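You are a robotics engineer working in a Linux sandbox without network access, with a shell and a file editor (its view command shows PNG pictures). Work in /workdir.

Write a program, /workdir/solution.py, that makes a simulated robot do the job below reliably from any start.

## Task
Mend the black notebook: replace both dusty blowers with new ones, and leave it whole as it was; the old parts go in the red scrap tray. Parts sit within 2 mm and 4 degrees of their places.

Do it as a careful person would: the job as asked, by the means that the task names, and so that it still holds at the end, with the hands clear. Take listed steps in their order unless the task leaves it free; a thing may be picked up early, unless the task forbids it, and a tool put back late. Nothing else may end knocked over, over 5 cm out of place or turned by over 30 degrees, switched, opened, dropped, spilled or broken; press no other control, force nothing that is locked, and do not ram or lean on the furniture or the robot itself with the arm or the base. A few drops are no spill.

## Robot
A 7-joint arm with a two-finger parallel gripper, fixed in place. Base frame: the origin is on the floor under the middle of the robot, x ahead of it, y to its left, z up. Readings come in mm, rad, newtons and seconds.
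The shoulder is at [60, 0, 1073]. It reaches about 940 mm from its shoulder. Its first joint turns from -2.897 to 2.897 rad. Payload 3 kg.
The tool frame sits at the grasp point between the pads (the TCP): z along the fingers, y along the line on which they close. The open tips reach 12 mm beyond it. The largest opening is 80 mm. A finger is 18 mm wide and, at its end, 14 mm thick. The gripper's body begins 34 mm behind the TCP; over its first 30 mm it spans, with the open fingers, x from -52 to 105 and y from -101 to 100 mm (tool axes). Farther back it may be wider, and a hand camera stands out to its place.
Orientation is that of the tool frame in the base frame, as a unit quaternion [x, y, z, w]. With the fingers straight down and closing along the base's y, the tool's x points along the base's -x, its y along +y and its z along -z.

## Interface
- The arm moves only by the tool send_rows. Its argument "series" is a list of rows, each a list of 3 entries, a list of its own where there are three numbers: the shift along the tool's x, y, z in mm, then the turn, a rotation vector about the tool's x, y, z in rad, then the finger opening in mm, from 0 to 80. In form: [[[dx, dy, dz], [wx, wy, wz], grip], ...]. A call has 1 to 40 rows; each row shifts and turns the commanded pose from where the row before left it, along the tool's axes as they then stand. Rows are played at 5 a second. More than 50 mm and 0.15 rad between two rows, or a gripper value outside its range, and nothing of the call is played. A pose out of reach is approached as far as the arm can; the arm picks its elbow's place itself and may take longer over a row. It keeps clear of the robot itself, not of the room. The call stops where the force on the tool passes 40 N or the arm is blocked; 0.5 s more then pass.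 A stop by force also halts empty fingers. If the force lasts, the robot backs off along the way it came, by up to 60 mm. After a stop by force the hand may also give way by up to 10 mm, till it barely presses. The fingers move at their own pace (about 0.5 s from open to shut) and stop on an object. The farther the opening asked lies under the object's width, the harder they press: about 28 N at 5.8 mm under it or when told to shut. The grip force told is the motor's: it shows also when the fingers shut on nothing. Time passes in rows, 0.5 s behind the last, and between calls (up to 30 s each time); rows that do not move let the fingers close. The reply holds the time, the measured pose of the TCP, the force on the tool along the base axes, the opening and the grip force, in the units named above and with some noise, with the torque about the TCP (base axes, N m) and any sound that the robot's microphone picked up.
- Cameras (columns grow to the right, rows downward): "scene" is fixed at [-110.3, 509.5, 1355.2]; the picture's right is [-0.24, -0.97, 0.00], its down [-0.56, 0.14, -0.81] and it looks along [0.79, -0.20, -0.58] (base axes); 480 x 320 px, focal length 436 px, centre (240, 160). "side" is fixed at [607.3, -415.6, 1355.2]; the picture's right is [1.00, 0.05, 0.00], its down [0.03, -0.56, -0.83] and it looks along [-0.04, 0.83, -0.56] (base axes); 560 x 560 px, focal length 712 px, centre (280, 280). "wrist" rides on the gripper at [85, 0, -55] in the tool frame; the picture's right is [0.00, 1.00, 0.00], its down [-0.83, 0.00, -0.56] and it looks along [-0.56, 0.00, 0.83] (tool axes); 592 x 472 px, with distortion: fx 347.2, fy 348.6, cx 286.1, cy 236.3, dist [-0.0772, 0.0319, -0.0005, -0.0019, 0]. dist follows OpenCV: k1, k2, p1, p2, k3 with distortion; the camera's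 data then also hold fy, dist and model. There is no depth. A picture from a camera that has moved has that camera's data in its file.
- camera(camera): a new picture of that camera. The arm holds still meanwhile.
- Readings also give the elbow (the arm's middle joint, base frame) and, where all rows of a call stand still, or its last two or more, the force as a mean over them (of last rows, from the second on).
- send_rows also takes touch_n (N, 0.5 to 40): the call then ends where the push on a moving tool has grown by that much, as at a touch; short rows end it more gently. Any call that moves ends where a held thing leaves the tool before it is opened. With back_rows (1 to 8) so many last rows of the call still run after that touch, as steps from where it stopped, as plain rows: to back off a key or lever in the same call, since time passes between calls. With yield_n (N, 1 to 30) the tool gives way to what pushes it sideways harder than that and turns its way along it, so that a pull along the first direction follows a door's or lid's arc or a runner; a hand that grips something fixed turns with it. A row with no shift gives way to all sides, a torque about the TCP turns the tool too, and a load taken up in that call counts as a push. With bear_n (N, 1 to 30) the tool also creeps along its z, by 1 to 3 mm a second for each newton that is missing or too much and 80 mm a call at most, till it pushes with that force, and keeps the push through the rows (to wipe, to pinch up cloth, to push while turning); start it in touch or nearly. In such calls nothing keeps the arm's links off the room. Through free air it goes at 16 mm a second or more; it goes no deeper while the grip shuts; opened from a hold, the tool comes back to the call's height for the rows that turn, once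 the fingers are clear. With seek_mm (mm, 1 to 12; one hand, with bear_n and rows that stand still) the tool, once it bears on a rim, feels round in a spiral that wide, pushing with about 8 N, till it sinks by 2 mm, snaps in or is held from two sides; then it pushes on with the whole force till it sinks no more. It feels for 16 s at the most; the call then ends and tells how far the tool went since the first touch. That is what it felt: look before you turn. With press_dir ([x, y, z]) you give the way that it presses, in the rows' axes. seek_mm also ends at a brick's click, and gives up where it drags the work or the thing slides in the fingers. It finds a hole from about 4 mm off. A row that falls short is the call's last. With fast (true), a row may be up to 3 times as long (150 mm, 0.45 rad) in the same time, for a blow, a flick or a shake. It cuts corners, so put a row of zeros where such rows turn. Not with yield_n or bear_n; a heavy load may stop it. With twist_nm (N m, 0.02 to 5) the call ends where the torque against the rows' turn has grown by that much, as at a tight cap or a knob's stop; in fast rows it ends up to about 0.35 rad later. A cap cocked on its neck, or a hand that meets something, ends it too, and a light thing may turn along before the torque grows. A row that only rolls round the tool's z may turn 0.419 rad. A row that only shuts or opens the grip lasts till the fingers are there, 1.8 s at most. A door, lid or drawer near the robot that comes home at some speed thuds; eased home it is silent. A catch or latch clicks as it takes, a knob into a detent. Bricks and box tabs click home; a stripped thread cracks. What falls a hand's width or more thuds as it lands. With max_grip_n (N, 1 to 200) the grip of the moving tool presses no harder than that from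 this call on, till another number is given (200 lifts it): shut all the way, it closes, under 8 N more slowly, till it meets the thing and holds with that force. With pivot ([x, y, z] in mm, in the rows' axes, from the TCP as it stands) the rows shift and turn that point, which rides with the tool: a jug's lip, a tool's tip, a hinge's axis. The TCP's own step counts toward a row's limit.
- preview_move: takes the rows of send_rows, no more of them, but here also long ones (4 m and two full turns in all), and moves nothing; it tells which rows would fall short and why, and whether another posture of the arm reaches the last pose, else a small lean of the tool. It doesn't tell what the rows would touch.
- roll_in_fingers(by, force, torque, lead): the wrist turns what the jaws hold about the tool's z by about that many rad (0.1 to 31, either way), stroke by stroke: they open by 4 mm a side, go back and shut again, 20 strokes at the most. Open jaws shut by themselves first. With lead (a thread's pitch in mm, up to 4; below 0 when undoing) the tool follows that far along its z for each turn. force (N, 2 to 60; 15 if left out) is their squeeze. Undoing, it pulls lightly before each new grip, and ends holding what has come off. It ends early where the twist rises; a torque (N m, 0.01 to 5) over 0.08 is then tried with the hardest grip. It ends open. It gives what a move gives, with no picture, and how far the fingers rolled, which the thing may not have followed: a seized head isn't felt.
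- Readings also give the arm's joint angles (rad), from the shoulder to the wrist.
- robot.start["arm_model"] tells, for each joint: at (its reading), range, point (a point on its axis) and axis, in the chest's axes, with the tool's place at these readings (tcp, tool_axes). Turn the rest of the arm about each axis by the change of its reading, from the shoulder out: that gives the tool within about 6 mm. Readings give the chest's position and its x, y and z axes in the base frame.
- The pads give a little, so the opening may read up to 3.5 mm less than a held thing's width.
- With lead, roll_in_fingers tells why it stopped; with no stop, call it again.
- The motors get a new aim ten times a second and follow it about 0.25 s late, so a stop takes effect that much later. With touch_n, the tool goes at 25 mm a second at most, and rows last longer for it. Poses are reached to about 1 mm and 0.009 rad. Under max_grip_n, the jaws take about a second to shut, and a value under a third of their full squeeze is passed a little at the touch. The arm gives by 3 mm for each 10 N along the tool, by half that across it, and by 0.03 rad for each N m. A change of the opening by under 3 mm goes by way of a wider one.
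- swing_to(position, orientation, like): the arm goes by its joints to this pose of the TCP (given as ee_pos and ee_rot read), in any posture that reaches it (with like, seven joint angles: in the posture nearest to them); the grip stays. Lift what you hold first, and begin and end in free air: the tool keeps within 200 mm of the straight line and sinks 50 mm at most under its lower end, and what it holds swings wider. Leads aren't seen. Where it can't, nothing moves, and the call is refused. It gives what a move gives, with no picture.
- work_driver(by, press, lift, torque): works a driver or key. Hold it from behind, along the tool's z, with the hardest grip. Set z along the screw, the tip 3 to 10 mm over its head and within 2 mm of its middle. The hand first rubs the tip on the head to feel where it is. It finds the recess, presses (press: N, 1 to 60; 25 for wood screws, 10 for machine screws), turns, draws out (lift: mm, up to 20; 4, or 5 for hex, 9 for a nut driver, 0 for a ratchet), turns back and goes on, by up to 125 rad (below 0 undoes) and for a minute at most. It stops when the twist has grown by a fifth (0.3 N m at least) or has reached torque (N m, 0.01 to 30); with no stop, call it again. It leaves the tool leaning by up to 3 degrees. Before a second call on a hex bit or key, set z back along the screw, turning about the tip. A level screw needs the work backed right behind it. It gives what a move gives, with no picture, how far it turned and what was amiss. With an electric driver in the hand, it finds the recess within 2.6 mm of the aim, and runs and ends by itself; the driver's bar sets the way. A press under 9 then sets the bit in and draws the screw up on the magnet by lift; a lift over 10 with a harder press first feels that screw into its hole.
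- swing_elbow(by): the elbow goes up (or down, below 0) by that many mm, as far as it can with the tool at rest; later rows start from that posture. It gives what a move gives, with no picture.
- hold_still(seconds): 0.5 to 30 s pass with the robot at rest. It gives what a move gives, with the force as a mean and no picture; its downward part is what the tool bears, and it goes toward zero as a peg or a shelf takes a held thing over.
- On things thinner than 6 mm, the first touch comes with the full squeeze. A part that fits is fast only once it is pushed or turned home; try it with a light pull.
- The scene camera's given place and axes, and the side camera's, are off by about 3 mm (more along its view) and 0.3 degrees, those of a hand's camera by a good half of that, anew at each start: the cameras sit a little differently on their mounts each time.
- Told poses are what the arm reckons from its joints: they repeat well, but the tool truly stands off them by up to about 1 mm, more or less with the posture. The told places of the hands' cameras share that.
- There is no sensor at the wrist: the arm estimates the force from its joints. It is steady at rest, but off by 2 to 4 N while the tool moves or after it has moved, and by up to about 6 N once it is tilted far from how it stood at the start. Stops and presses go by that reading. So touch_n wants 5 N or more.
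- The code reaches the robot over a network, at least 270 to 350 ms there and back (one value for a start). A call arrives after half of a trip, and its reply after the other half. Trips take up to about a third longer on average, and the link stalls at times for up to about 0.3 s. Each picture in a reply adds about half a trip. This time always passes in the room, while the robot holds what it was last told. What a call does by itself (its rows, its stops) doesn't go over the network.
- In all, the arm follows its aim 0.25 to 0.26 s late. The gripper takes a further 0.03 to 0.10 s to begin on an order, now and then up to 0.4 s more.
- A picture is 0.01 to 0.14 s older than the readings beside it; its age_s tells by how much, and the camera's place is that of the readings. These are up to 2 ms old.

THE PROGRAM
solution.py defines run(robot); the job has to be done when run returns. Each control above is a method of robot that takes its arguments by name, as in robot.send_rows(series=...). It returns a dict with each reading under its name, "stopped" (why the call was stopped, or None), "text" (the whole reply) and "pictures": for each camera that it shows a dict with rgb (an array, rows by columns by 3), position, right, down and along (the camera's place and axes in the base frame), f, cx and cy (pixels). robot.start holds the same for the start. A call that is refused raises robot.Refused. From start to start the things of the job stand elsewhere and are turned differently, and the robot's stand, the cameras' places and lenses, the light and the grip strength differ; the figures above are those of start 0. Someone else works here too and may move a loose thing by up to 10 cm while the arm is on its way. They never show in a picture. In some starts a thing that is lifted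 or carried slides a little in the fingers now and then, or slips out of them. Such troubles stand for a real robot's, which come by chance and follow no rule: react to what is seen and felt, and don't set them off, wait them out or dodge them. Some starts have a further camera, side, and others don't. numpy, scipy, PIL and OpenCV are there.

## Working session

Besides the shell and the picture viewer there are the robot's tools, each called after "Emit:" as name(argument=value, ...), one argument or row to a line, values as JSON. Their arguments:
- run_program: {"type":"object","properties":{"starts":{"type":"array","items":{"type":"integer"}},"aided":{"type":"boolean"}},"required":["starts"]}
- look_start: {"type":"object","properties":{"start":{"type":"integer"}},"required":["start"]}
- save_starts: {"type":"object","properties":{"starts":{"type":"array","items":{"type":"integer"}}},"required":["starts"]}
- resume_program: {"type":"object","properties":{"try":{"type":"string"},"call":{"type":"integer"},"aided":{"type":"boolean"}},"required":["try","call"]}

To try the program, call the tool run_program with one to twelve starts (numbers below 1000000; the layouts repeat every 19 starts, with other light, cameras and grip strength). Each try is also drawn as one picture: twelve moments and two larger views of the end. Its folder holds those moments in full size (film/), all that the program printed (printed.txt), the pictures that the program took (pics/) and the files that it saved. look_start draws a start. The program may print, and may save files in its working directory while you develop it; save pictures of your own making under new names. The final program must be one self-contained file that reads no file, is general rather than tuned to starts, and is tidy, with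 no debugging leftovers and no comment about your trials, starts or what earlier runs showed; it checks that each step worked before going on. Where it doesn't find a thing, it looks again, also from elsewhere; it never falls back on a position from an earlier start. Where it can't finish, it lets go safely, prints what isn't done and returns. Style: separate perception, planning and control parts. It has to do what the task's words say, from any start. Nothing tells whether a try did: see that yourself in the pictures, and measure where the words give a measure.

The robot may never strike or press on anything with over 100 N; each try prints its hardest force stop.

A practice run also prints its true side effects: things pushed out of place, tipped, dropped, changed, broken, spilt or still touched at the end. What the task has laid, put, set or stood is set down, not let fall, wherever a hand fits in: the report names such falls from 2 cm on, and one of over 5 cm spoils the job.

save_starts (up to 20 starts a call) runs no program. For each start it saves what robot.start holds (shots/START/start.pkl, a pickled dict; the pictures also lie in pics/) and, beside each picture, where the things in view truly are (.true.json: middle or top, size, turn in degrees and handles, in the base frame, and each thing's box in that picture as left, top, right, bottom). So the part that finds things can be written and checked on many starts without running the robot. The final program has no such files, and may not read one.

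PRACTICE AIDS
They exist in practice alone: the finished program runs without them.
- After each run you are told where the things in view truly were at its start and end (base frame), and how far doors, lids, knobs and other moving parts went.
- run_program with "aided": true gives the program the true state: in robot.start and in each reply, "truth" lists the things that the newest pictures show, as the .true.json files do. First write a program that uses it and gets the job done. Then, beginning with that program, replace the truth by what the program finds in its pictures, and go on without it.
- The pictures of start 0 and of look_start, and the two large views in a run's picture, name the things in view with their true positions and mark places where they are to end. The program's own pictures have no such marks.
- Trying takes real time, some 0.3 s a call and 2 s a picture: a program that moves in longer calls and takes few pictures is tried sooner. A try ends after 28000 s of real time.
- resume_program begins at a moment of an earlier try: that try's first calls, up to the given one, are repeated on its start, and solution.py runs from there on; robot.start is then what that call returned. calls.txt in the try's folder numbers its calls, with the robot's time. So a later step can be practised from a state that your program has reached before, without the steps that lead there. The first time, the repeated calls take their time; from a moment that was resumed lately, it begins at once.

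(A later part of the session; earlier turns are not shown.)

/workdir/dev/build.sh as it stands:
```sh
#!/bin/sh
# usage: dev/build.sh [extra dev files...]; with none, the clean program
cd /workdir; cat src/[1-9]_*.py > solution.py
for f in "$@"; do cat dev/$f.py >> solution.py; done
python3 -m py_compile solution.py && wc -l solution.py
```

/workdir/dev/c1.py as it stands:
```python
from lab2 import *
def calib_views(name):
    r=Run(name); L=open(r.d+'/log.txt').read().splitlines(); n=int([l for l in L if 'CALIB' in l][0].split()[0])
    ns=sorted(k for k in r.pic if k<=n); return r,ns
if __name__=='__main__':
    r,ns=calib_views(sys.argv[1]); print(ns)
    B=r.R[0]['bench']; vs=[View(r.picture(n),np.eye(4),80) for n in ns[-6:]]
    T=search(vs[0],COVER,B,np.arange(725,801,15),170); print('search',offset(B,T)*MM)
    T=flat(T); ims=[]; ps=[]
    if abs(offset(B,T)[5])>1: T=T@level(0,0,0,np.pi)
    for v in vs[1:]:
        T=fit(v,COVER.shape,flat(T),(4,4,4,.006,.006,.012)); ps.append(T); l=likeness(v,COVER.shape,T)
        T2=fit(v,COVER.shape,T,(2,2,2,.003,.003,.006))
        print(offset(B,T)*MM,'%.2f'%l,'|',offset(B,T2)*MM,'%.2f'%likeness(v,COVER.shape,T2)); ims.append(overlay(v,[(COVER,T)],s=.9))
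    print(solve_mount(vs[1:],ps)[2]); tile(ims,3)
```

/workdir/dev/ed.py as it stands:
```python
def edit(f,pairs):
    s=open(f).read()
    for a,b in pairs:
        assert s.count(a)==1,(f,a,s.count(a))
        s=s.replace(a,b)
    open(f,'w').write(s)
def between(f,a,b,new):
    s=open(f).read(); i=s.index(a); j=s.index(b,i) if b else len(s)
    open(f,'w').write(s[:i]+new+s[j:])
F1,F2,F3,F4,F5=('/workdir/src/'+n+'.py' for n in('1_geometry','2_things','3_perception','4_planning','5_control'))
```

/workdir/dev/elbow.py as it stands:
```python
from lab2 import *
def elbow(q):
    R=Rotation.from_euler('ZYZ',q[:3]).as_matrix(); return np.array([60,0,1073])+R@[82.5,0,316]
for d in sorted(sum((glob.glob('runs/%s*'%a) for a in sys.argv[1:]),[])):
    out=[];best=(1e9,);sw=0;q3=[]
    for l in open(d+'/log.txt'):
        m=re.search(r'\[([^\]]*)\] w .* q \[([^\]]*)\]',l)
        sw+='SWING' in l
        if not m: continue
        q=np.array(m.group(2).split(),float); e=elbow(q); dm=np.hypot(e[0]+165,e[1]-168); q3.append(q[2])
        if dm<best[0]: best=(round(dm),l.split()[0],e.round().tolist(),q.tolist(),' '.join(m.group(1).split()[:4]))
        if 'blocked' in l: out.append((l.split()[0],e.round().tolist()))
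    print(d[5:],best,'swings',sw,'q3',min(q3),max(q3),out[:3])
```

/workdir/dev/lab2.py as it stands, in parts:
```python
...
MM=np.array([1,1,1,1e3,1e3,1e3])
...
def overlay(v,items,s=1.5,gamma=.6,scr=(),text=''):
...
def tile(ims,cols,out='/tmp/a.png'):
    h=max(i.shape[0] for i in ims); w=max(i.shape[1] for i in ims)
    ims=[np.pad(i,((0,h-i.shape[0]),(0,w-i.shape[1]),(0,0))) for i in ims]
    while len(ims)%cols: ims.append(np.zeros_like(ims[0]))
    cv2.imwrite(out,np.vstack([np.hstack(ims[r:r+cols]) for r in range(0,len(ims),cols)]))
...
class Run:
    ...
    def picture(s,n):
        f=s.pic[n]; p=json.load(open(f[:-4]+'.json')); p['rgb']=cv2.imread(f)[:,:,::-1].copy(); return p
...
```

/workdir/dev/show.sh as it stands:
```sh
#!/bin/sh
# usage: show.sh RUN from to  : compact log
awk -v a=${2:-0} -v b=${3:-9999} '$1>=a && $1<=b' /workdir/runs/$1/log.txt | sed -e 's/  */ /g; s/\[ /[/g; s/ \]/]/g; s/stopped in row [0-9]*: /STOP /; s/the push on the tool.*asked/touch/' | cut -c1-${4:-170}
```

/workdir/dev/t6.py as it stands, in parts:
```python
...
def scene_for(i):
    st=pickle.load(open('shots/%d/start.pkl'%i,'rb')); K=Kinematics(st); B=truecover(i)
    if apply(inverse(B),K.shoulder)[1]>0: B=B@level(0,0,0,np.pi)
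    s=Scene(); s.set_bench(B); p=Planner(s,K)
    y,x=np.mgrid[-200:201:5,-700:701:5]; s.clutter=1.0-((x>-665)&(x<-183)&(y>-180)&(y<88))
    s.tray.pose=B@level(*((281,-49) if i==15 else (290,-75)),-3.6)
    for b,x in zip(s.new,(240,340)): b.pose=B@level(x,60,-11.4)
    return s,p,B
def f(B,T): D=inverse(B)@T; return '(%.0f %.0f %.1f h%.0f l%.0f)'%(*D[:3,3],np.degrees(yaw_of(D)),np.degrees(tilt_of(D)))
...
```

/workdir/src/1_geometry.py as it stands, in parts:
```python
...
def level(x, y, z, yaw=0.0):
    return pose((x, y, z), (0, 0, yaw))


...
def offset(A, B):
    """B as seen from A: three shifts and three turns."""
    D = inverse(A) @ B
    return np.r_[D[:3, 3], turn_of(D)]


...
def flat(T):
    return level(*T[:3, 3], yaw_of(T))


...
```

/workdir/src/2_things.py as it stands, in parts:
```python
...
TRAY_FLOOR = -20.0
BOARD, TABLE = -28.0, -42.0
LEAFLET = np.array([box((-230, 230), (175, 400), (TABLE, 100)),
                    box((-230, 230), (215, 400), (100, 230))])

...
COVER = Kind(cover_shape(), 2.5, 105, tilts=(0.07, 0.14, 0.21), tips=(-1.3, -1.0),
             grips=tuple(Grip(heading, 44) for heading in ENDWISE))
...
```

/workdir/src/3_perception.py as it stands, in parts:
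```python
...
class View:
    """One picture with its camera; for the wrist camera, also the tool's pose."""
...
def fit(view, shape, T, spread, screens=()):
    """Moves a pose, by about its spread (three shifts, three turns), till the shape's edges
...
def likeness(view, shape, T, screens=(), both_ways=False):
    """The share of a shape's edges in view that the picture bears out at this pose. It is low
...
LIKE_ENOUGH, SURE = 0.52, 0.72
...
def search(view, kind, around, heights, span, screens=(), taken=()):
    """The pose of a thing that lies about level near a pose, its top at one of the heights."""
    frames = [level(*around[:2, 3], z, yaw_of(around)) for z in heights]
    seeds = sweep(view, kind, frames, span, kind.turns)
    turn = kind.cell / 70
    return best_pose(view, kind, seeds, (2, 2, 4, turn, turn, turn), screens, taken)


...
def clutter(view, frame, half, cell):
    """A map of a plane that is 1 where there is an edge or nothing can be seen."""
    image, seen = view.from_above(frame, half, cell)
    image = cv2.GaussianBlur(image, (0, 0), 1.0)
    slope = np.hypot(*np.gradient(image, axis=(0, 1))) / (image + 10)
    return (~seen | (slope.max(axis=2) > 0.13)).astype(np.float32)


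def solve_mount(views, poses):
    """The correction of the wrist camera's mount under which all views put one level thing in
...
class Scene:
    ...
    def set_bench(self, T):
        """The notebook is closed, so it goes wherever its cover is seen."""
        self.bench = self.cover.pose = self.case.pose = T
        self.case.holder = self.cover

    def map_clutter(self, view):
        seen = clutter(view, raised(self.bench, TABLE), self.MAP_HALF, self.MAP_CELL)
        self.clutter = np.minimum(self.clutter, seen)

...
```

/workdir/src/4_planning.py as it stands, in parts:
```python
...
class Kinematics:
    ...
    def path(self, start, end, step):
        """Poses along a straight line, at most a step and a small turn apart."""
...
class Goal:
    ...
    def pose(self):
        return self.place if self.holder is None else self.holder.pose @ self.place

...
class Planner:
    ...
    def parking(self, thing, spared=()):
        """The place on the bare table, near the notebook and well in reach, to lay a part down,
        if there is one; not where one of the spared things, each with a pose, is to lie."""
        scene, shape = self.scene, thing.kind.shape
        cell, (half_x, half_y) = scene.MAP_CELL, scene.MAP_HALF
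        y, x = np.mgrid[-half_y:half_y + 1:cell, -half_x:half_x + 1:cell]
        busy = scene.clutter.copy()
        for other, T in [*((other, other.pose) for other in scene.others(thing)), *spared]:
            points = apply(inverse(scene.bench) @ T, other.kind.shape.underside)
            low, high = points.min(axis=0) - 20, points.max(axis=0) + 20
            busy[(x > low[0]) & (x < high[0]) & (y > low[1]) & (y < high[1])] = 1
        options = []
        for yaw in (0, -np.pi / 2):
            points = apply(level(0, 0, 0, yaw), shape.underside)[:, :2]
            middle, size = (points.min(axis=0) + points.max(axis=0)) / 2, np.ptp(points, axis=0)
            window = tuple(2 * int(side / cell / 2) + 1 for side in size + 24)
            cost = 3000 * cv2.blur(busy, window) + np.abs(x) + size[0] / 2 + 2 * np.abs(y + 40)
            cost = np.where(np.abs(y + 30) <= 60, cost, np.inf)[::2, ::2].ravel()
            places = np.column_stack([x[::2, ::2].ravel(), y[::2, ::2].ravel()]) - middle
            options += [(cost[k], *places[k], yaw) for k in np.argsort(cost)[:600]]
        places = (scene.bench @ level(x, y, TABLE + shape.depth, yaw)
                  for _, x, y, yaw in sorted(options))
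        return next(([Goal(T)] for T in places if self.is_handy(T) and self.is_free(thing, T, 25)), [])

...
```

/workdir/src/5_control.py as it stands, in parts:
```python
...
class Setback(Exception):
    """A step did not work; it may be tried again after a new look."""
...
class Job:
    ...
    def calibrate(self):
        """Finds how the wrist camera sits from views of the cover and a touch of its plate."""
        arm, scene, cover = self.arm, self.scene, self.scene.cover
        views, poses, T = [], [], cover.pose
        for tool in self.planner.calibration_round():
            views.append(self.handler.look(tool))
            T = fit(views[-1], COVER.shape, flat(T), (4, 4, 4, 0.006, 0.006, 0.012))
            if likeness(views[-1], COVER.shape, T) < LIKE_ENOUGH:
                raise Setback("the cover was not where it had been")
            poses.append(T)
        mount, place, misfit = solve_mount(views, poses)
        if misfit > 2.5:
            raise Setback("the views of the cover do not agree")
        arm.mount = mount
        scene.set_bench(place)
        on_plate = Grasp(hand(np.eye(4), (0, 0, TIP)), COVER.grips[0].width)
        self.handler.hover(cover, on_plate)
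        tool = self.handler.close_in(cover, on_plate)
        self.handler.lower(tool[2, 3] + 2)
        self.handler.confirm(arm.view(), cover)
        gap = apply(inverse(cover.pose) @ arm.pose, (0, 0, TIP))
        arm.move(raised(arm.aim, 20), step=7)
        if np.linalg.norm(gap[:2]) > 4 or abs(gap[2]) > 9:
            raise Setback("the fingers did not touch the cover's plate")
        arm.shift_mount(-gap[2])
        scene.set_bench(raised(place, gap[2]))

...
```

```bash
cd /workdir/dev; cat > e25.py <<'EOF'
from ed import *
edit(F5,[
("""            T = fit(views[-1], COVER.shape, flat(T), (4, 4, 4, 0.006, 0.006, 0.012))
            if likeness(views[-1], COVER.shape, T) < LIKE_ENOUGH:
                raise Setback("the cover was not where it had been")
            poses.append(T)
        mount, place, misfit = solve_mount(views, poses)
        if misfit > 2.5:
""","""            T = search(views[-1], COVER, T, [T[2, 3]], 20)
            if T is None:
                raise Setback("the cover was not where it had been")
            poses.append(fit(views[-1], COVER.shape, flat(T), (1, 1, 2, 0.006, 0.006, 0.006)))
        mount, place, misfit = solve_mount(views, poses)
        if misfit > 1.8:
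""")])
edit(F2,[("""BOARD, TABLE = -28.0, -42.0
""","""BOARD, TABLE = -28.0, -42.0
TABLE_FRONT = -180.0
""")])
edit(F4,[("""        busy = scene.clutter.copy()
""","""        busy = np.maximum(scene.clutter, y < TABLE_FRONT)
""")])
EOF
python3 e25.py; cd ..; cat > /tmp/q.py <<'EOF'
import sys; sys.path.insert(0,'dev')
from t6 import *
for d in sorted(glob.glob('runs/026*')):
    r=Run(d[5:]); first=[x for x in r.R if x['what']=='find'][0]; n=max(k for k in r.pic if k<first['pic'])
    s,p,B=scene_for(int(d.split('start')[1])%19); s.set_bench(first['bench']); B=s.bench; s.clutter=1.0
    s.map_clutter(View(r.picture(n),first['mount'],80)); pp=p.parking(s.pipe); pc=p.parking(s.cover,[(s.pipe,pp[0].pose)])
    print(d,f(B,pp[0].pose),f(B,pc[0].pose))
EOF
python3 /tmp/q.py; dev/build.sh spy shove
```

```text
runs/026_start1 (-244 -40 -28.5 h-90 l0) (-440 -40 -39.0 h-0 l0)
runs/026_start12 (-244 -40 -28.5 h-90 l0) (-440 -40 -39.0 h0 l0)
runs/026_start18 (-244 -40 -28.5 h-90 l0) (-440 -40 -39.0 h0 l0)
runs/026_start23 (-244 -50 -28.5 h-90 l0) (-440 -40 -39.0 h0 l0)
runs/026_start29 (-244 -50 -28.5 h-90 l0) (-440 -40 -39.0 h-0 l0)
runs/026_start3 (-244 -50 -28.5 h-90 l0) (-440 -40 -39.0 h-0 l0)
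runs/026_start32 (-244 -40 -28.5 h-90 l0) (-440 -40 -39.0 h-0 l0)
runs/026_start8 (-244 -40 -28.5 h-90 l0) (-440 -40 -39.0 h-0 l0)
1698 solution.py
```

Emit:
run_program(
  starts=[29,23,32,18,13,10,3,16],
)

```text
start 29: the program ran to its end; ended at 428 s after 208 calls; force stops 0; side effects: none; picture: runs/027_start29/film.png
truly, at the start (base frame, mm): new blower middle [370.0, 555.0, 744.0], turned 0.0 degrees; new blower middle [470.0, 555.0, 744.0], turned 0.0 degrees; bottom cover middle [130.0, 495.0, 765.0], turned 0.0 degrees; scrap top [420.0, 420.0, 738.0], turned 0.0 degrees; black notebook middle [130.0, 498.0, 748.0], turned 0.0 degrees
truly, at the end (base frame, mm): new blower middle [32.0, 537.0, 750.0], turned 0.0 degrees; new blower middle [228.0, 536.0, 750.0], turned 0.0 degrees; bottom cover middle [130.0, 495.0, 765.0], turned 0.0 degrees; dusty blower middle [379.0, 420.0, 743.0], turned 0.0 degrees; dusty blower middle [462.0, 418.0, 743.0], turned 1.0 degrees; scrap top [420.0, 420.0, 738.0], turned 0.0 degrees; red scrap tray middle [420.0, 420.0, 746.0], turned 0.0 degrees; blue work board middle [245.0, 485.0, 729.0], turned 0.0 degrees; solid state drive middle [700.0, 470.0, 727.0], turned -2.0 degrees; black notebook middle [130.0, 498.0, 748.0], turned 0.0 degrees; laptop battery middle [740.0, 380.0, 728.0], turned 1.0 degrees; computer mouse middle [409.0, 754.0, 741.0], turned -4.0 degrees
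truly, parts that move: laptop lid turns from 0 (shut) to 130 (open) degrees: -0 at the start, -0 to -0 on the way, -0 at the end
setbacks ['148 the heat pipe was not where it had been', '177 the cover was not where it had been']

start 23: the program ran to its end; ended at 443 s after 219 calls; force stops 0; side effects: none; picture: runs/027_start23/film.png
truly, at the start (base frame, mm): new blower middle [420.0, 605.0, 744.0], turned 0.0 degrees; new blower middle [520.0, 605.0, 744.0], turned 0.0 degrees; bottom cover middle [180.0, 545.0, 765.0], turned 0.0 degrees; scrap top [470.0, 470.0, 738.0], turned 0.0 degrees; red scrap tray middle [470.0, 470.0, 746.0], turned 0.0 degrees
truly, at the end (base frame, mm): new blower middle [82.0, 587.0, 750.0], turned 0.0 degrees; new blower middle [278.0, 587.0, 750.0], turned 0.0 degrees; bottom cover middle [180.0, 545.0, 765.0], turned 0.0 degrees; dusty blower middle [428.0, 468.0, 743.0], turned 1.0 degrees; dusty blower middle [513.0, 470.0, 743.0], turned 0.0 degrees; scrap top [470.0, 470.0, 738.0], turned 0.0 degrees; red scrap tray middle [470.0, 470.0, 746.0], turned 0.0 degrees; blue work board middle [295.0, 535.0, 729.0], turned 0.0 degrees; solid state drive middle [750.0, 520.0, 727.0], turned -2.0 degrees; black notebook middle [180.0, 548.0, 748.0], turned 0.0 degrees; laptop battery middle [790.0, 430.0, 728.0], turned 1.0 degrees; computer mouse middle [459.0, 804.0, 741.0], turned -4.0 degrees
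truly, parts that move: laptop lid turns from 0 (shut) to 130 (open) degrees: -0 at the start, -0 to -0 on the way, -0 at the end
setbacks ['75 a part slipped out of the fingers', '158 the heat pipe was not where it had been', '188 the cover was not where it had been']

start 32: the program ran to its end; ended at 456 s after 223 calls; force stops 0; side effects: none; picture: runs/027_start32/film.png
truly, at the start (base frame, mm): new blower middle [370.0, 555.0, 744.0], turned 0.0 degrees; new blower middle [470.0, 555.0, 744.0], turned 0.0 degrees; bottom cover middle [130.0, 495.0, 765.0], turned 0.0 degrees; scrap top [420.0, 420.0, 738.0], turned 0.0 degrees; black notebook middle [130.0, 498.0, 748.0], turned 0.0 degrees; blue work board middle [245.0, 485.0, 729.0], turned 0.0 degrees; notebook leaflet middle [117.0, 778.0, 857.0], turned -3.0 degrees
truly, at the end (base frame, mm): new blower middle [32.0, 536.0, 750.0], turned 0.0 degrees; new blower middle [228.0, 536.0, 750.0], turned 0.0 degrees; heat pipe middle [-163.0, 485.0, 728.0], turned -91.0 degrees; bottom cover middle [-330.0, 388.0, 726.0], turned 4.0 degrees; dusty blower middle [378.0, 421.0, 743.0], turned 0.0 degrees; dusty blower middle [462.0, 420.0, 743.0], turned 0.0 degrees; scrap top [420.0, 420.0, 738.0], turned 0.0 degrees; black notebook middle [130.0, 497.0, 748.0], turned 0.0 degrees; dropper cap middle [-388.0, 793.0, 789.0], turned 90.0 degrees; oil bottle middle [-388.0, 793.0, 755.0], turned 90.0 degrees; notebook leaflet middle [117.0, 778.0, 857.0], turned -3.0 degrees
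truly, parts that move: laptop lid turns from 0 (shut) to 130 (open) degrees: -0 at the start, -0 to -0 on the way, -0 at the end
Stopped: the fingers met something at the heat pipe. Not done: put the heat pipe back; put the cover back; check the scrap tray.
setbacks ['148 the heat pipe was not where it had been', '155 the fingers met something at the heat pipe', '163 the fingers met something at the heat pipe', '171 the fingers met something at the heat pipe', '179 the fingers met something at the heat pipe', '187 the fingers met something at the heat pipe', '195 the fingers met something at the heat pipe', '203 the fingers met something at the heat pipe', '211 the fingers met something at the heat pipe', '219 the fingers met something at the heat pipe']

start 18: the program ran to its end; ended at 451 s after 220 calls; force stops 0; side effects: none; picture: runs/027_start18/film.png
truly, at the start (base frame, mm): new blower middle [370.0, 605.0, 744.0], turned 0.0 degrees; new blower middle [470.0, 605.0, 744.0], turned 0.0 degrees; bottom cover middle [130.0, 545.0, 765.0], turned 0.0 degrees; scrap top [420.0, 470.0, 738.0], turned 0.0 degrees; black notebook middle [130.0, 548.0, 748.0], turned 0.0 degrees; blue work board middle [245.0, 535.0, 729.0], turned 0.0 degrees; red scrap tray middle [420.0, 470.0, 746.0], turned 0.0 degrees; notebook leaflet middle [140.0, 822.0, 857.0], turned -1.0 degrees
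truly, at the end (base frame, mm): new blower middle [32.0, 587.0, 750.0], turned 0.0 degrees; new blower middle [228.0, 587.0, 750.0], turned 0.0 degrees; bottom cover middle [130.0, 545.0, 765.0], turned 0.0 degrees; dusty blower middle [378.0, 471.0, 743.0], turned 0.0 degrees; dusty blower middle [462.0, 470.0, 743.0], turned 0.0 degrees; scrap top [420.0, 470.0, 738.0], turned 0.0 degrees; red scrap tray middle [420.0, 470.0, 746.0], turned 0.0 degrees; blue work board middle [245.0, 535.0, 729.0], turned 0.0 degrees; solid state drive middle [700.0, 520.0, 727.0], turned -2.0 degrees; black notebook middle [130.0, 548.0, 748.0], turned 0.0 degrees; laptop battery middle [740.0, 430.0, 728.0], turned 1.0 degrees; computer mouse middle [409.0, 804.0, 741.0], turned -4.0 degrees
truly, parts that move: laptop lid turns from 0 (shut) to 130 (open) degrees: -0 at the start, -0 to -0 on the way, -0 at the end
setbacks ['13 the views of the cover do not agree', '160 the heat pipe was not where it had been', '189 the cover was not where it had been']

start 13: the program ran to its end; ended at 505 s after 249 calls; force stops 0; side effects: none; picture: runs/027_start13/film.png
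truly, at the start (base frame, mm): new blower middle [370.0, 555.0, 744.0], turned 0.0 degrees; new blower middle [470.0, 555.0, 744.0], turned 0.0 degrees; bottom cover middle [130.0, 495.0, 765.0], turned 0.0 degrees; scrap top [420.0, 420.0, 738.0], turned 0.0 degrees; red scrap tray middle [420.0, 420.0, 746.0], turned 0.0 degrees; blue work board middle [245.0, 485.0, 729.0], turned 0.0 degrees; black notebook middle [130.0, 498.0, 748.0], turned 0.0 degrees; solid state drive middle [700.0, 470.0, 727.0], turned -2.0 degrees; laptop battery middle [740.0, 380.0, 728.0], turned 1.0 degrees
truly, at the end (base frame, mm): new blower middle [32.0, 536.0, 750.0], turned 0.0 degrees; new blower middle [228.0, 537.0, 750.0], turned 0.0 degrees; bottom cover middle [130.0, 495.0, 766.0], turned 0.0 degrees; dusty blower middle [378.0, 420.0, 743.0], turned 0.0 degrees; dusty blower middle [459.0, 419.0, 743.0], turned -1.0 degrees; scrap top [420.0, 420.0, 738.0], turned 0.0 degrees; red scrap tray middle [420.0, 420.0, 746.0], turned 0.0 degrees; blue work board middle [245.0, 485.0, 729.0], turned 0.0 degrees; solid state drive middle [700.0, 470.0, 727.0], turned -2.0 degrees; black notebook middle [130.0, 498.0, 748.0], turned 0.0 degrees; laptop battery middle [740.0, 380.0, 728.0], turned 1.0 degrees; computer mouse middle [409.0, 754.0, 741.0], turned -4.0 degrees
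setbacks ['58 a part slipped out of the fingers', '111 a part slipped out of the fingers', '176 the heat pipe was not where it had been', '187 a part slipped out of the fingers', '218 the cover was not where it had been']

start 10: the program ran to its end; ended at 440 s after 224 calls; force stops 0; side effects: none; picture: runs/027_start10/film.png
truly, at the start (base frame, mm): new blower middle [370.0, 555.0, 744.0], turned 0.0 degrees; new blower middle [470.0, 555.0, 744.0], turned 0.0 degrees; bottom cover middle [130.0, 495.0, 765.0], turned 0.0 degrees; scrap top [420.0, 420.0, 738.0], turned 0.0 degrees; red scrap tray middle [420.0, 420.0, 746.0], turned 0.0 degrees; blue work board middle [245.0, 485.0, 729.0], turned 0.0 degrees; solid state drive middle [700.0, 470.0, 727.0], turned -2.0 degrees; laptop battery middle [740.0, 380.0, 728.0], turned 1.0 degrees
truly, at the end (base frame, mm): new blower middle [32.0, 536.0, 750.0], turned 0.0 degrees; new blower middle [228.0, 536.0, 750.0], turned 0.0 degrees; bottom cover middle [130.0, 494.0, 765.0], turned 0.0 degrees; dusty blower middle [375.0, 418.0, 743.0], turned 2.0 degrees; dusty blower middle [461.0, 420.0, 743.0], turned 0.0 degrees; scrap top [420.0, 420.0, 738.0], turned 0.0 degrees; red scrap tray middle [420.0, 420.0, 746.0], turned 0.0 degrees; blue work board middle [245.0, 485.0, 729.0], turned 0.0 degrees; solid state drive middle [700.0, 470.0, 727.0], turned -2.0 degrees; black notebook middle [130.0, 497.0, 748.0], turned 0.0 degrees; laptop battery middle [740.0, 380.0, 728.0], turned 1.0 degrees; computer mouse middle [409.0, 754.0, 741.0], turned -4.0 degrees
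truly, parts that move: laptop lid turns from 0 (shut) to 130 (open) degrees: -0 at the start, -0 to -0 on the way, -0 at the end
setbacks ['147 the heat pipe was not where it had been', '162 a part slipped out of the fingers', '193 the cover was not where it had been']

start 3: the program ran to its end; ended at 416 s after 201 calls; force stops 0; side effects: none; picture: runs/027_start3/film.png
truly, at the start (base frame, mm): new blower middle [583.0, 202.0, 744.0], turned -45.0 degrees; new blower middle [654.0, 131.0, 744.0], turned -45.0 degrees; bottom cover middle [371.0, 329.0, 765.0], turned -45.0 degrees; scrap top [523.0, 71.0, 738.0], turned -45.0 degrees; blue work board middle [445.0, 241.0, 729.0], turned -45.0 degrees; black notebook middle [373.0, 331.0, 748.0], turned -45.0 degrees; red scrap tray middle [523.0, 71.0, 746.0], turned -45.0 degrees; notebook leaflet middle [550.0, 509.0, 857.0], turned -45.0 degrees
truly, at the end (base frame, mm): new blower middle [331.0, 427.0, 750.0], turned -45.0 degrees; new blower middle [469.0, 288.0, 750.0], turned -45.0 degrees; bottom cover middle [370.0, 328.0, 765.0], turned -45.0 degrees; dusty blower middle [493.0, 101.0, 743.0], turned -45.0 degrees; dusty blower middle [553.0, 41.0, 743.0], turned -45.0 degrees; scrap top [523.0, 71.0, 738.0], turned -45.0 degrees; red scrap tray middle [523.0, 71.0, 746.0], turned -45.0 degrees; blue work board middle [445.0, 241.0, 729.0], turned -45.0 degrees; black notebook middle [373.0, 330.0, 748.0], turned -45.0 degrees; solid state drive middle [757.0, -92.0, 727.0], turned -47.0 degrees; laptop battery middle [721.0, -184.0, 728.0], turned -44.0 degrees; computer mouse middle [752.0, 315.0, 741.0], turned -49.0 degrees
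truly, parts that move: laptop lid turns from 0 (shut) to 130 (open) degrees: -0 at the start, -0 to -0 on the way, -0 at the end
setbacks ['142 the heat pipe was not where it had been', '171 the cover was not where it had been']

start 16: the program ran to its end; ended at 515 s after 258 calls; force stops 0; side effects: none; picture: runs/027_start16/film.png
truly, at the start (base frame, mm): new blower middle [420.0, 705.0, 744.0], turned 0.0 degrees; new blower middle [520.0, 705.0, 744.0], turned 0.0 degrees; bottom cover middle [180.0, 645.0, 765.0], turned 0.0 degrees; scrap top [470.0, 570.0, 738.0], turned 0.0 degrees; red scrap tray middle [470.0, 570.0, 746.0], turned 0.0 degrees; blue work board middle [295.0, 635.0, 729.0], turned 0.0 degrees
truly, at the end (base frame, mm): new blower middle [82.0, 687.0, 750.0], turned 0.0 degrees; new blower middle [278.0, 687.0, 750.0], turned 0.0 degrees; bottom cover middle [180.0, 645.0, 765.0], turned 0.0 degrees; dusty blower middle [425.0, 570.0, 743.0], turned 0.0 degrees; dusty blower middle [511.0, 571.0, 743.0], turned 0.0 degrees; scrap top [470.0, 570.0, 738.0], turned 0.0 degrees; red scrap tray middle [470.0, 570.0, 746.0], turned 0.0 degrees; blue work board middle [295.0, 635.0, 729.0], turned 0.0 degrees; solid state drive middle [750.0, 620.0, 727.0], turned -2.0 degrees; black notebook middle [180.0, 648.0, 748.0], turned 0.0 degrees; laptop battery middle [790.0, 530.0, 728.0], turned 1.0 degrees; computer mouse middle [459.0, 904.0, 741.0], turned -4.0 degrees
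truly, parts that move: laptop lid turns from 0 (shut) to 130 (open) degrees: -0 at the start, -0 to -0 on the way, -0 at the end
setbacks ['134 a part slipped out of the fingers', '164 the new blower slid in the fingers', '198 the heat pipe was not where it had been', '227 the cover was not where it had been']
```

```bash
cd /workdir; grep SHOVED runs/027_start32/log.txt; dev/show.sh 027_start32 146 166 140; grep PLAN runs/027_start32/log.txt | tail -9 | sed 's/  */ /g' | cut -c1-130; dev/show.sh 027_start18 0 14 140; python3 dev/elbow.py 027
```

```text
 46 SHOVED cover [-459.5 -107.3  -39.4    3.2    0.1]
 68 SHOVED heat pipe [-307.9  -10.2  -27.7  -90.8    3.4]
146 SEE new blower 0.87 [97.5 41.6 -6.5 0.1 0.8] d [-0.2 0.1 -0.3 -7.3 9.8 -1.5] dust 0.47
146 STEP fit_pipe t=296
146 PLAN heat pipe lack 0.0 cost 0.47 from [-244.1 -40. -24.8 -90. 0.] to [-0.2 41.6 0.3 0.2 0.] w34 0.0s
147 mv 13 [-243.9 -41.5 64.2 -90.2 0.4] w 40.7 F [0.4 0. -0.4] q [2. 0.3 -0.1] 
148 NOT heat pipe 0.30 [-244.1 -40. -28.5 -90. 0.] d [0. 0. 0. 0. 0. 0.] 
148 NOT heat pipe 0.30 [-244.1 -40. -28.5 -90. 0.] d [0. 0. 0. 0. 0. 0.] 
148 SETBACK the heat pipe was not where it had been
149 mv 2 [-243.9 -42. 103.7 -89.9 0.3] w 79.8 F [-0.3 0.8 -0.1] q [2. 0.2 -0.1] 
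150 FOUND heat pipe 0.90 [-308.2 -10. -27.9 -90.9 3.7] 3.7s
150 PLAN heat pipe lack 0.0 cost 0.69 from [-308.4 -10.1 -24.2 -90.9 3.7] to [-0.2 41.6 0.3 0.2 0.] w34 0.0s
151 mv 3 [-308. -11.8 65.1 -90.8 3.6] w 40.7 F [0.2 0.7 -0.5] q [2.1 0.4 -0.1] 
152 SEE heat pipe 0.79 [-308.1 -10.3 -28.1 -90.8 3.5] d [0.2 0.1 -0.2 -3.2 1. 2.1] 
153 mv 7 {'touch_n': 12} [-308.5 -11.5 -0.2 -90.9 3.6] w 40.7 F [1.1 0. 0.6] q [2.1 0.6 -0.1] 
154 SEE heat pipe 0.79 [-308.1 -10.6 -27.8 -90.8 3.6] d [0.3 0. 0.4 2.2 -3.6 0.4] 
155 mv 11 {'touch_n': 7} [-309.4 -11.7 -14.9 -90.8 3.5] w 40.7 F [1.4 0.7 1.] q [2.1 0.6 -0.1] STOP the force on the tool changed by as much
155 SETBACK the fingers met something at the heat pipe
156 mv 3 {'max_grip_n': 200} [-309.2 -11.5 -14.8 -90.8 3.6] w 40.7 F [1.5 0.8 0.4] q [2.1 0.6 -0.1] 
157 mv 3 [-309.7 -11.9 -0.6 -90.8 3.6] w 40.7 F [2.2 1.6 -0.2] q [2.1 0.6 -0.1] 
158 mv 1 [-309.2 -11.4 15.5 -90.8 3.6] w 40.7 F [1.1 0.8 -0.4] q [2.1 0.5 -0.1] 
158 PLAN heat pipe lack 0.0 cost 1.13 from [-308.3 -10.7 -24.1 -90.8 3.6] to [-0.2 41.6 0.3 0.2 0.] w34 0.0s
159 mv 2 [-308.1 -10.5 66.2 -90.5 3.8] w 40.7 F [2. 0.4 -0.1] q [2.1 0.4 -0.1] 
160 SEE heat pipe 0.80 [-308. -10.1 -27.8 -90.8 3.5] d [-0.5 0.1 -0.1 -3.5 3.6 -0.8] 
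161 mv 7 {'touch_n': 12} [-308.4 -11.1 0.1 -90.5 3.7] w 40.7 F [0.9 1.3 0.8] q [2.1 0.6 -0.1] 
162 SEE heat pipe 0.82 [-308. -10.4 -27.5 -90.8 3.7] d [0.2 0. 0.3 4.9 -2.8 0.8] 
163 mv 11 {'touch_n': 7} [-309.5 -12.1 -14.7 -90.5 3.7] w 40.7 F [0.1 0.7 0.8] q [2.1 0.6 -0.1] STOP the force on the tool changed by as muc
163 SETBACK the fingers met something at the heat pipe
164 mv 3 {'max_grip_n': 200} [-309.6 -12.1 -14.7 -90.5 3.7] w 40.7 F [0.3 0.9 0.7] q [2.1 0.6 -0.1] 
165 mv 2 [-309.6 -12. -1.3 -90.5 3.7] w 40.7 F [0.8 0.7 0.2] q [2.1 0.6 -0.1] 
166 mv 1 [-309.4 -12.1 15.3 -90.5 3.7] w 40.7 F [1.2 -0.3 0.3] q [2.1 0.5 -0.1] 
166 PLAN heat pipe lack 0.0 cost 1.55 from [-308.2 -10.4 -23.8 89.2 3.7] to [-0.2 41.6 0.3 -179.8 0.] w34 0.0s
150 PLAN heat pipe lack 0.0 cost 0.69 from [-308.4 -10.1 -24.2 -90.9 3.7] to [-0.2 41.6 0.3 0.2 0. ] w34 0.0s
158 PLAN heat pipe lack 0.0 cost 1.13 from [-308.3 -10.7 -24.1 -90.8 3.6] to [-0.2 41.6 0.3 0.2 0. ] w34 0.0s
166 PLAN heat pipe lack 0.0 cost 1.55 from [-308.2 -10.4 -23.8 89.2 3.7] to [ -0.2 41.6 0.3 -179.8 0. ] w34 0.0s
174 PLAN heat pipe lack 0.0 cost 1.74 from [-308.5 -10.7 -24. -90.9 3.6] to [-0.2 41.6 0.3 0.2 0. ] w34 0.0s
182 PLAN heat pipe lack 0.0 cost 2.04 from [-308.2 -10.6 -21.2 -90.8 3.6] to [-0.2 41.6 2.8 0.2 0. ] w34 0.0s
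190 PLAN heat pipe lack 0.0 cost 2.30 from [-308.3 -10.6 -24. 89.2 3.6] to [ -0.2 41.6 0.3 -179.8 0. ] w34 0.0s
198 PLAN heat pipe lack 0.0 cost 2.64 from [-308.4 -10.9 -24. -90.9 3.6] to [-0.2 41.6 0.3 0.2 0. ] w34 0.0s
206 PLAN heat pipe lack 0.0 cost 2.90 from [-308.2 -10.4 -23.8 89.2 3.6] to [ -0.2 41.6 0.3 -179.8 0. ] w34 0.0s
214 PLAN heat pipe lack 0.0 cost 3.09 from [-309. -10.9 -21.7 -90.9 3.6] to [-0.2 41.6 2.8 0.2 0. ] w34 0.1s
 0 STEP find_notebook t=0
 1 mv 1 [151.4 452.7 1050.5 180. 0.] w 79.9 F [0.9 -0.2 0.7] q [1.4 -0.2 0.] 
 2 mv 11 [164.5 471.7 1050.3 -102.5 0.2] w 79.9 F [1.2 0.5 0.5] q [1.4 -0.2 -0.1] 
 4 mv 5 [0.2 -19. 140.1 -89.7 0.2] w 79.9 F [1.6 -0.6 0.9] q [1.5 0.2 -0.1] 
 6 mv 3 [80.9 -20.2 99.1 -89.7 0.3] w 79.9 F [1.9 -0.6 0.7] q [1.4 0.3 -0.1] 
 8 mv 4 [-79.6 -19.2 100.2 -90.1 0.3] w 79.9 F [2.9 -1.5 0.1] q [1.6 0.3 -0.] 
 10 mv 13 [-39. 0.7 99.8 179.9 0.2] w 79.9 F [0.6 -1.3 0.8] q [1.8 0.4 -0.3] 
 12 mv 25 [40.8 0.3 99.4 -0.1 0.] w 79.9 F [1.2 -0.6 1.1] q [1.1 0.4 0.2] 
 13 CALIB misfit 2.51 [-0.6 -2.7 -2.8 -0.8 1.6 -1.2]
 13 SETBACK the views of the cover do not agree
 14 mv 5 [41.1 -0.8 291. -0.4 0.1] w 79.9 F [1.2 -0.6 0.4] q [1.1 0.1 0.3] 
027_start10 (67, '44', [-109.0, 205.0, 1263.0], [2.2, 0.7, 0.2], '-513.9 -58.7 -5.6 -3.3') swings 1 q3 -0.3 1.0 []
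027_start13 (64, '77', [-103.0, 182.0, 1289.0], [2.4, 0.6, -0.3], '-326. -3.8 6.3 0.5') swings 1 q3 -0.7 1.0 []
027_start16 (83, '45', [-97.0, 216.0, 1262.0], [2.2, 0.7, -0.0], '-501.6 -78.6 78.8 -11.9') swings 1 q3 -0.6 1.0 []
027_start18 (93, '50', [-88.0, 221.0, 1263.0], [2.1, 0.7, 0.2], '-470.3 -108.5 -0.1 1.3') swings 1 q3 -0.3 1.2 []
027_start23 (64, '64', [-103.0, 182.0, 1289.0], [2.4, 0.6, -0.3], '-309.7 -75.2 -10.4 -100.1') swings 1 q3 -0.5 1.2 []
027_start29 (85, '189', [-94.0, 215.0, 1264.0], [2.1, 0.7, 0.3], '-483.5 -91.9 -26.1 -8.7') swings 0 q3 -0.1 0.7 []
027_start3 (224, '178', [45.0, 246.0, 1287.0], [1.6, 0.6, 0.1], '-491.8 -82.1 79. -12.7') swings 0 q3 -0.1 0.6 []
027_start32 (67, '43', [-109.0, 205.0, 1263.0], [2.2, 0.7, 0.2], '-459.7 -108. -26.1 3.2') swings 1 q3 -0.2 0.8 []
```

```bash
cd /workdir; cat > /tmp/q.py <<'EOF'
import sys; sys.path.insert(0,'dev')
from c1 import *
r,ns=calib_views('027_start18'); B=r.R[0]['bench']; vs=[View(r.picture(n),np.eye(4),80) for n in ns[-6:]]
T=flat(search(vs[0],COVER,B,np.arange(725,801,15),170)); ims=[]
if abs(offset(B,T)[5])>1: T=T@level(0,0,0,np.pi)
for v in vs[1:]:
    S=search(v,COVER,T,[T[2,3]],20); F=fit(v,COVER.shape,flat(S),(1,1,2,.006,.006,.006)); T=S
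    G=fit(v,COVER.shape,B,(2,2,2,.006,.006,.006))
    print(offset(B,S)*MM,'%.2f'%likeness(v,COVER.shape,S),offset(B,F)*MM,'%.2f'%likeness(v,COVER.shape,F),offset(B,G)*MM,'%.2f'%likeness(v,COVER.shape,G)); ims.append(overlay(v,[(COVER,F)],s=.9))
tile(ims,3)
EOF
python3 /tmp/q.py | sed 's/  */ /g'; grep CALIB runs/027_start18/log.txt
```

```text
[ 1.28 1.46 0.09 -0.64 -1.5 0.28] 0.92 [ 1.28 1.46 0.09 -0.63 -1.49 0.28] 0.92 [ 1.28 1.46 0.09 -0.63 -1.49 0.29] 0.92
[ 1.06 1.47 0.02 0.6 -1.97 0.56] 0.93 [ 1.06 1.47 0.02 0.59 -1.95 0.57] 0.93 [ 1.06 1.47 0.02 0.59 -1.95 0.56] 0.93
[ 1.34 1.68 0.15 0.52 -1.24 1.48] 0.88 [ 1.34 1.68 0.15 0.49 -1.21 1.51] 0.88 [ 1.33 1.67 0.15 0.51 -1.25 1.46] 0.88
[ 1.48 -0.88 0.03 -2.39 -1.19 0.45] 0.87 [ 1.48 -0.88 0.02 -2.32 -1.21 0.44] 0.87 [ 1.47 -0.88 0.03 -2.33 -1.19 0.44] 0.87
[-1.37 0.93 0.34 2.81 0.64 0.06] 0.79 [-1.37 0.93 0.34 2.74 0.63 0.06] 0.79 [-1.37 0.93 0.34 2.73 0.63 0.07] 0.79
 13 CALIB misfit 2.51 [-0.6 -2.7 -2.8 -0.8  1.6 -1.2]
 26 CALIB misfit 0.27 [ 0.8 -1.2 -0.8  0.4  1.2  1.4]
```

View /tmp/a.png

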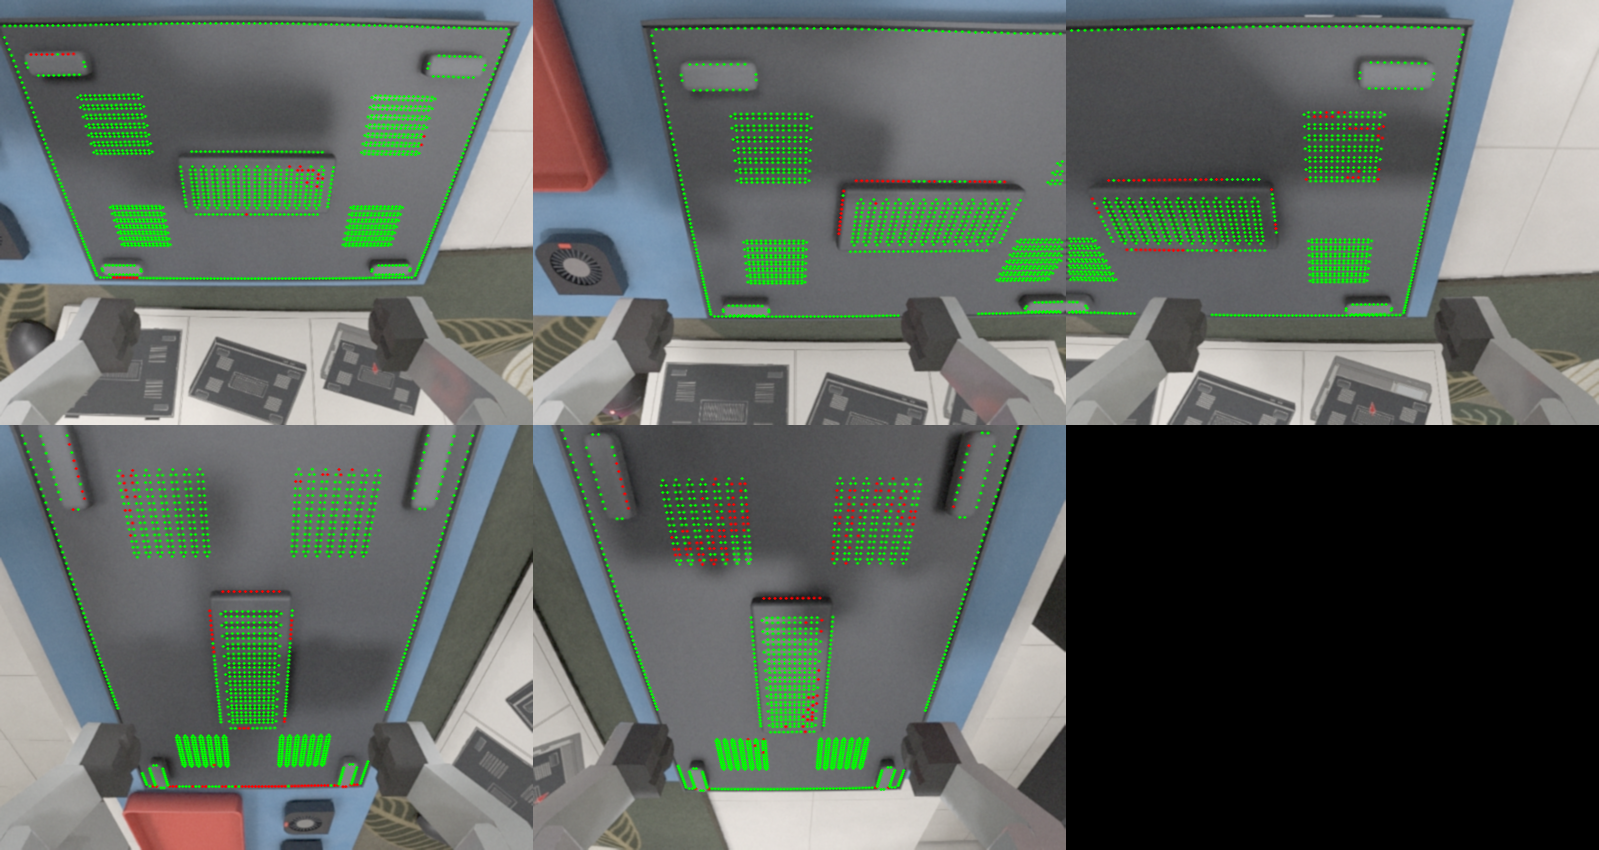

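```bash
cd /workdir; cat > dev/c3.py <<'EOF'
from c1 import *
rng=np.random.default_rng(0)
for name in sys.argv[1:]:
    r,ns=calib_views(name); B=r.R[0]['bench']; vs=[View(r.picture(n),np.eye(4),80) for n in ns[-2:]]
    for v in vs:
        out=[]
        for k in range(12):
            T=B@level(*rng.normal(size=2)*2,rng.normal()*.3,rng.normal()*.002)
            S=search(v,COVER,T,[T[2,3]],20); F=fit(v,COVER.shape,flat(S),(1,1,2,.006,.006,.006)); o=offset(B,F)
            out.append('%.0f,%.0f,%.0f:%.2f'%(*o[:3].round()+0,likeness(v,COVER.shape,F)))
        print(name,{o:out.count(o) for o in out},flush=True)
EOF
python3 dev/c3.py 027_start18 026_start1 026_start3
```

```text
027_start18 {'1,-1,0:0.87': 12}
027_start18 {'-1,1,0:0.79': 12}
026_start1 {'2,3,0:0.91': 12}
026_start1 {'-1,-2,0:0.86': 12}
026_start3 {'0,3,0:0.84': 12}
026_start3 {'2,-2,0:0.72': 12}
```

```bash
cd /workdir; cat > /tmp/q.py <<'EOF'
import sys; sys.path.insert(0,'dev')
from c1 import *
r,ns=calib_views('027_start18'); print(ns); B=r.R[0]['bench']; vs=[View(r.picture(n),np.eye(4),80) for n in ns[-5:]]
print([offset(B,flat(v.tool@pose(turn=(np.pi,0,0))))[:3].round(1) for v in vs])
rng=np.random.default_rng(1)
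for k in range(10):
    T=B@level(*rng.normal(size=2)*2,rng.normal()*2,rng.normal()*.003); out=[]; ps=[]
    for v in vs:
        T=search(v,COVER,T,[T[2,3]],20); F=fit(v,COVER.shape,flat(T),(1,1,2,.006,.006,.006)); ps.append(F)
        out.append('%.1f,%.1f,%.1f:%.2f'%(*offset(B,F)[:3],likeness(v,COVER.shape,F)))
    m,p,mis=solve_mount(vs,ps); print(*out,'%.2f'%mis,(offset(np.eye(4),m)*MM).round(1),flush=True)
EOF
python3 /tmp/q.py | sed 's/  */ /g'
```

```text
[3, 5, 7, 9, 11, 13]
[array([ 1.1, -18.2, 139. ]), array([ 81.5, -18.3, 99. ]), array([-78.3, -17.7, 99.3]), array([-38.2, 2.3, 99.2]), array([42. , 1.7, 99.1])]
1.3,1.5,0.1:0.92 1.1,1.5,0.0:0.93 1.3,1.7,0.1:0.88 1.5,-0.9,0.0:0.87 -1.4,0.9,0.3:0.79 0.27 [ 0.9 -1.1 -0.8 0.6 0.5 1.7]
1.3,1.5,0.1:0.92 1.1,1.5,0.0:0.93 1.3,1.7,0.1:0.88 1.5,-0.9,0.0:0.87 -1.4,0.9,0.3:0.79 0.27 [ 0.9 -1.1 -0.8 0.6 0.5 1.7]
1.3,1.5,0.1:0.92 1.1,1.5,0.0:0.93 1.3,1.7,0.1:0.88 1.5,-0.9,0.0:0.87 -1.4,0.9,0.3:0.79 0.27 [ 0.9 -1.1 -0.8 0.6 0.5 1.7]
1.3,1.5,0.1:0.92 1.1,1.5,0.0:0.93 1.3,1.7,0.1:0.88 1.5,-0.9,0.0:0.87 -1.4,0.9,0.3:0.79 0.27 [ 0.9 -1.1 -0.8 0.6 0.5 1.7]
1.3,1.5,0.1:0.92 1.1,1.5,0.0:0.93 1.3,1.7,0.1:0.88 1.5,-0.9,0.0:0.87 -1.4,0.9,0.3:0.79 0.27 [ 0.9 -1.1 -0.8 0.6 0.5 1.7]
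1.3,1.5,0.1:0.92 1.1,1.5,0.0:0.93 1.3,1.7,0.1:0.88 1.5,-0.9,0.0:0.87 -1.4,0.9,0.3:0.79 0.27 [ 0.9 -1.1 -0.8 0.6 0.5 1.7]
1.3,1.5,0.1:0.92 1.1,1.5,0.0:0.93 1.3,1.7,0.1:0.88 1.5,-0.9,0.0:0.87 -1.4,0.9,0.3:0.79 0.27 [ 0.9 -1.1 -0.8 0.6 0.5 1.7]
1.3,1.5,0.1:0.92 1.1,1.5,0.0:0.93 1.3,1.7,0.1:0.88 1.5,-0.9,0.0:0.87 -1.4,0.9,0.3:0.79 0.27 [ 0.9 -1.1 -0.8 0.6 0.5 1.7]
1.3,1.5,0.1:0.92 1.1,1.5,0.0:0.93 1.3,1.7,0.1:0.88 1.5,-0.9,0.0:0.87 -1.4,0.9,0.3:0.79 0.27 [ 0.9 -1.1 -0.8 0.6 0.5 1.7]
1.3,1.5,0.1:0.92 1.1,1.5,0.0:0.93 1.3,1.7,0.1:0.88 1.5,-0.9,0.0:0.87 -1.4,0.9,0.3:0.79 0.27 [ 0.9 -1.1 -0.8 0.6 0.5 1.7]
```

```bash
cd /workdir; cat > /tmp/q.py <<'EOF'
import sys; sys.path.insert(0,'dev')
from c1 import *
r,ns=calib_views('027_start18'); B=r.R[0]['bench']; vs=[View(r.picture(n),np.eye(4),80) for n in ns[-5:]]
ps=[fit(v,COVER.shape,B,(2,2,2,.006,.006,.006)) for v in vs]
for i in range(5):
  for d in ((7,0),(-7,0),(0,6),(0,-6)):
    q=list(ps); q[i]=fit(vs[i],COVER.shape,ps[i]@level(*d,0),(1,1,2,.006,.006,.006)); m,p,mis=solve_mount(vs,q)
    print(i,d,offset(ps[i],q[i])[:3].round(1),'%.2f'%likeness(vs[i],COVER.shape,q[i]),'%.2f'%mis,(offset(np.eye(4),m)*MM).round(1))
EOF
python3 /tmp/q.py | sed 's/  */ /g'
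```

```text
0 (7, 0) [ 7. -0. 0.1] 0.75 5.21 [ 1.3 -1.3 -0.5 0.5 3.2 5.8]
0 (-7, 0) [-7. 0. 0.] 0.75 5.03 [ 0.5 -0.9 -1.1 0.6 -2. -2.3]
0 (0, 6) [ 0. 6. -0.] 0.70 4.27 [ 0.9 -1.5 0.1 6.5 0.4 1.9]
0 (0, -6) [-0. -6. 0.] 0.71 4.44 [ 0.9 -0.7 -1.7 -5.5 0.6 1.6]
1 (7, 0) [ 3.7 -0.1 0.2] 0.80 2.65 [ 1.7 -1.3 -0.5 0.5 -1.2 2.3]
1 (-7, 0) [-7. -0. 0.] 0.78 5.30 [-0.4 -0.7 -1.4 0.6 2.7 1.1]
1 (0, 6) [ 0. 6. -0.] 0.76 2.31 [ -2.5 -2.3 -1. -1.5 16.4 -21.6]
1 (0, -6) [ 0. -6. 0.] 0.72 2.17 [ 4.2 0.1 -0.6 2.5 -15.2 24.8]
2 (7, 0) [ 7. 0. -0.] 0.74 5.46 [ 2.3 0. -2.4 0.6 -1.9 2.8]
2 (-7, 0) [-7. -0. -0.] 0.73 5.05 [-0.5 -2.1 0.8 0.8 3.1 0.7]
2 (0, 6) [0. 6. 0.] 0.71 2.40 [ 4.3 -2.2 -1. -1.5 -15.3 24.9]
2 (0, -6) [-0. -6. 0.] 0.68 2.23 [ -2.4 0.1 -0.7 2.6 16.3 -21.3]
3 (7, 0) [ 7. 0. -0.] 0.77 2.51 [-0.6 -2.7 -2.8 -0.8 1.6 -1.2]
3 (-7, 0) [-7. -0. 0.] 0.75 2.75 [ 2.5 0.5 1.1 1.7 -0.5 4.7]
3 (0, 6) [ 0.1 5.9 -0. ] 0.66 2.27 [-0.6 0.5 -1.4 -0.3 -0.9 3.8]
3 (0, -6) [ 0.1 -6. -0.1] 0.66 2.16 [ 2.5 -2.6 -0.2 2. 1.6 -0.7]
4 (7, 0) [7. 0. 0.] 0.67 2.59 [-0.6 0. 1.9 2. 1.6 -1.2]
4 (-7, 0) [-7. 0. -0.1] 0.67 2.71 [ 2.5 -2.2 -3.5 -0.9 -0.5 4.6]
4 (0, 6) [-0. 6. -0.] 0.58 2.16 [ 2.5 0.1 -0.8 -0.4 1.7 -0.7]
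4 (0, -6) [-0. -6. -0.] 0.57 2.37 [-0.7 -2.2 -0.8 1.6 -0.6 4.2]
```

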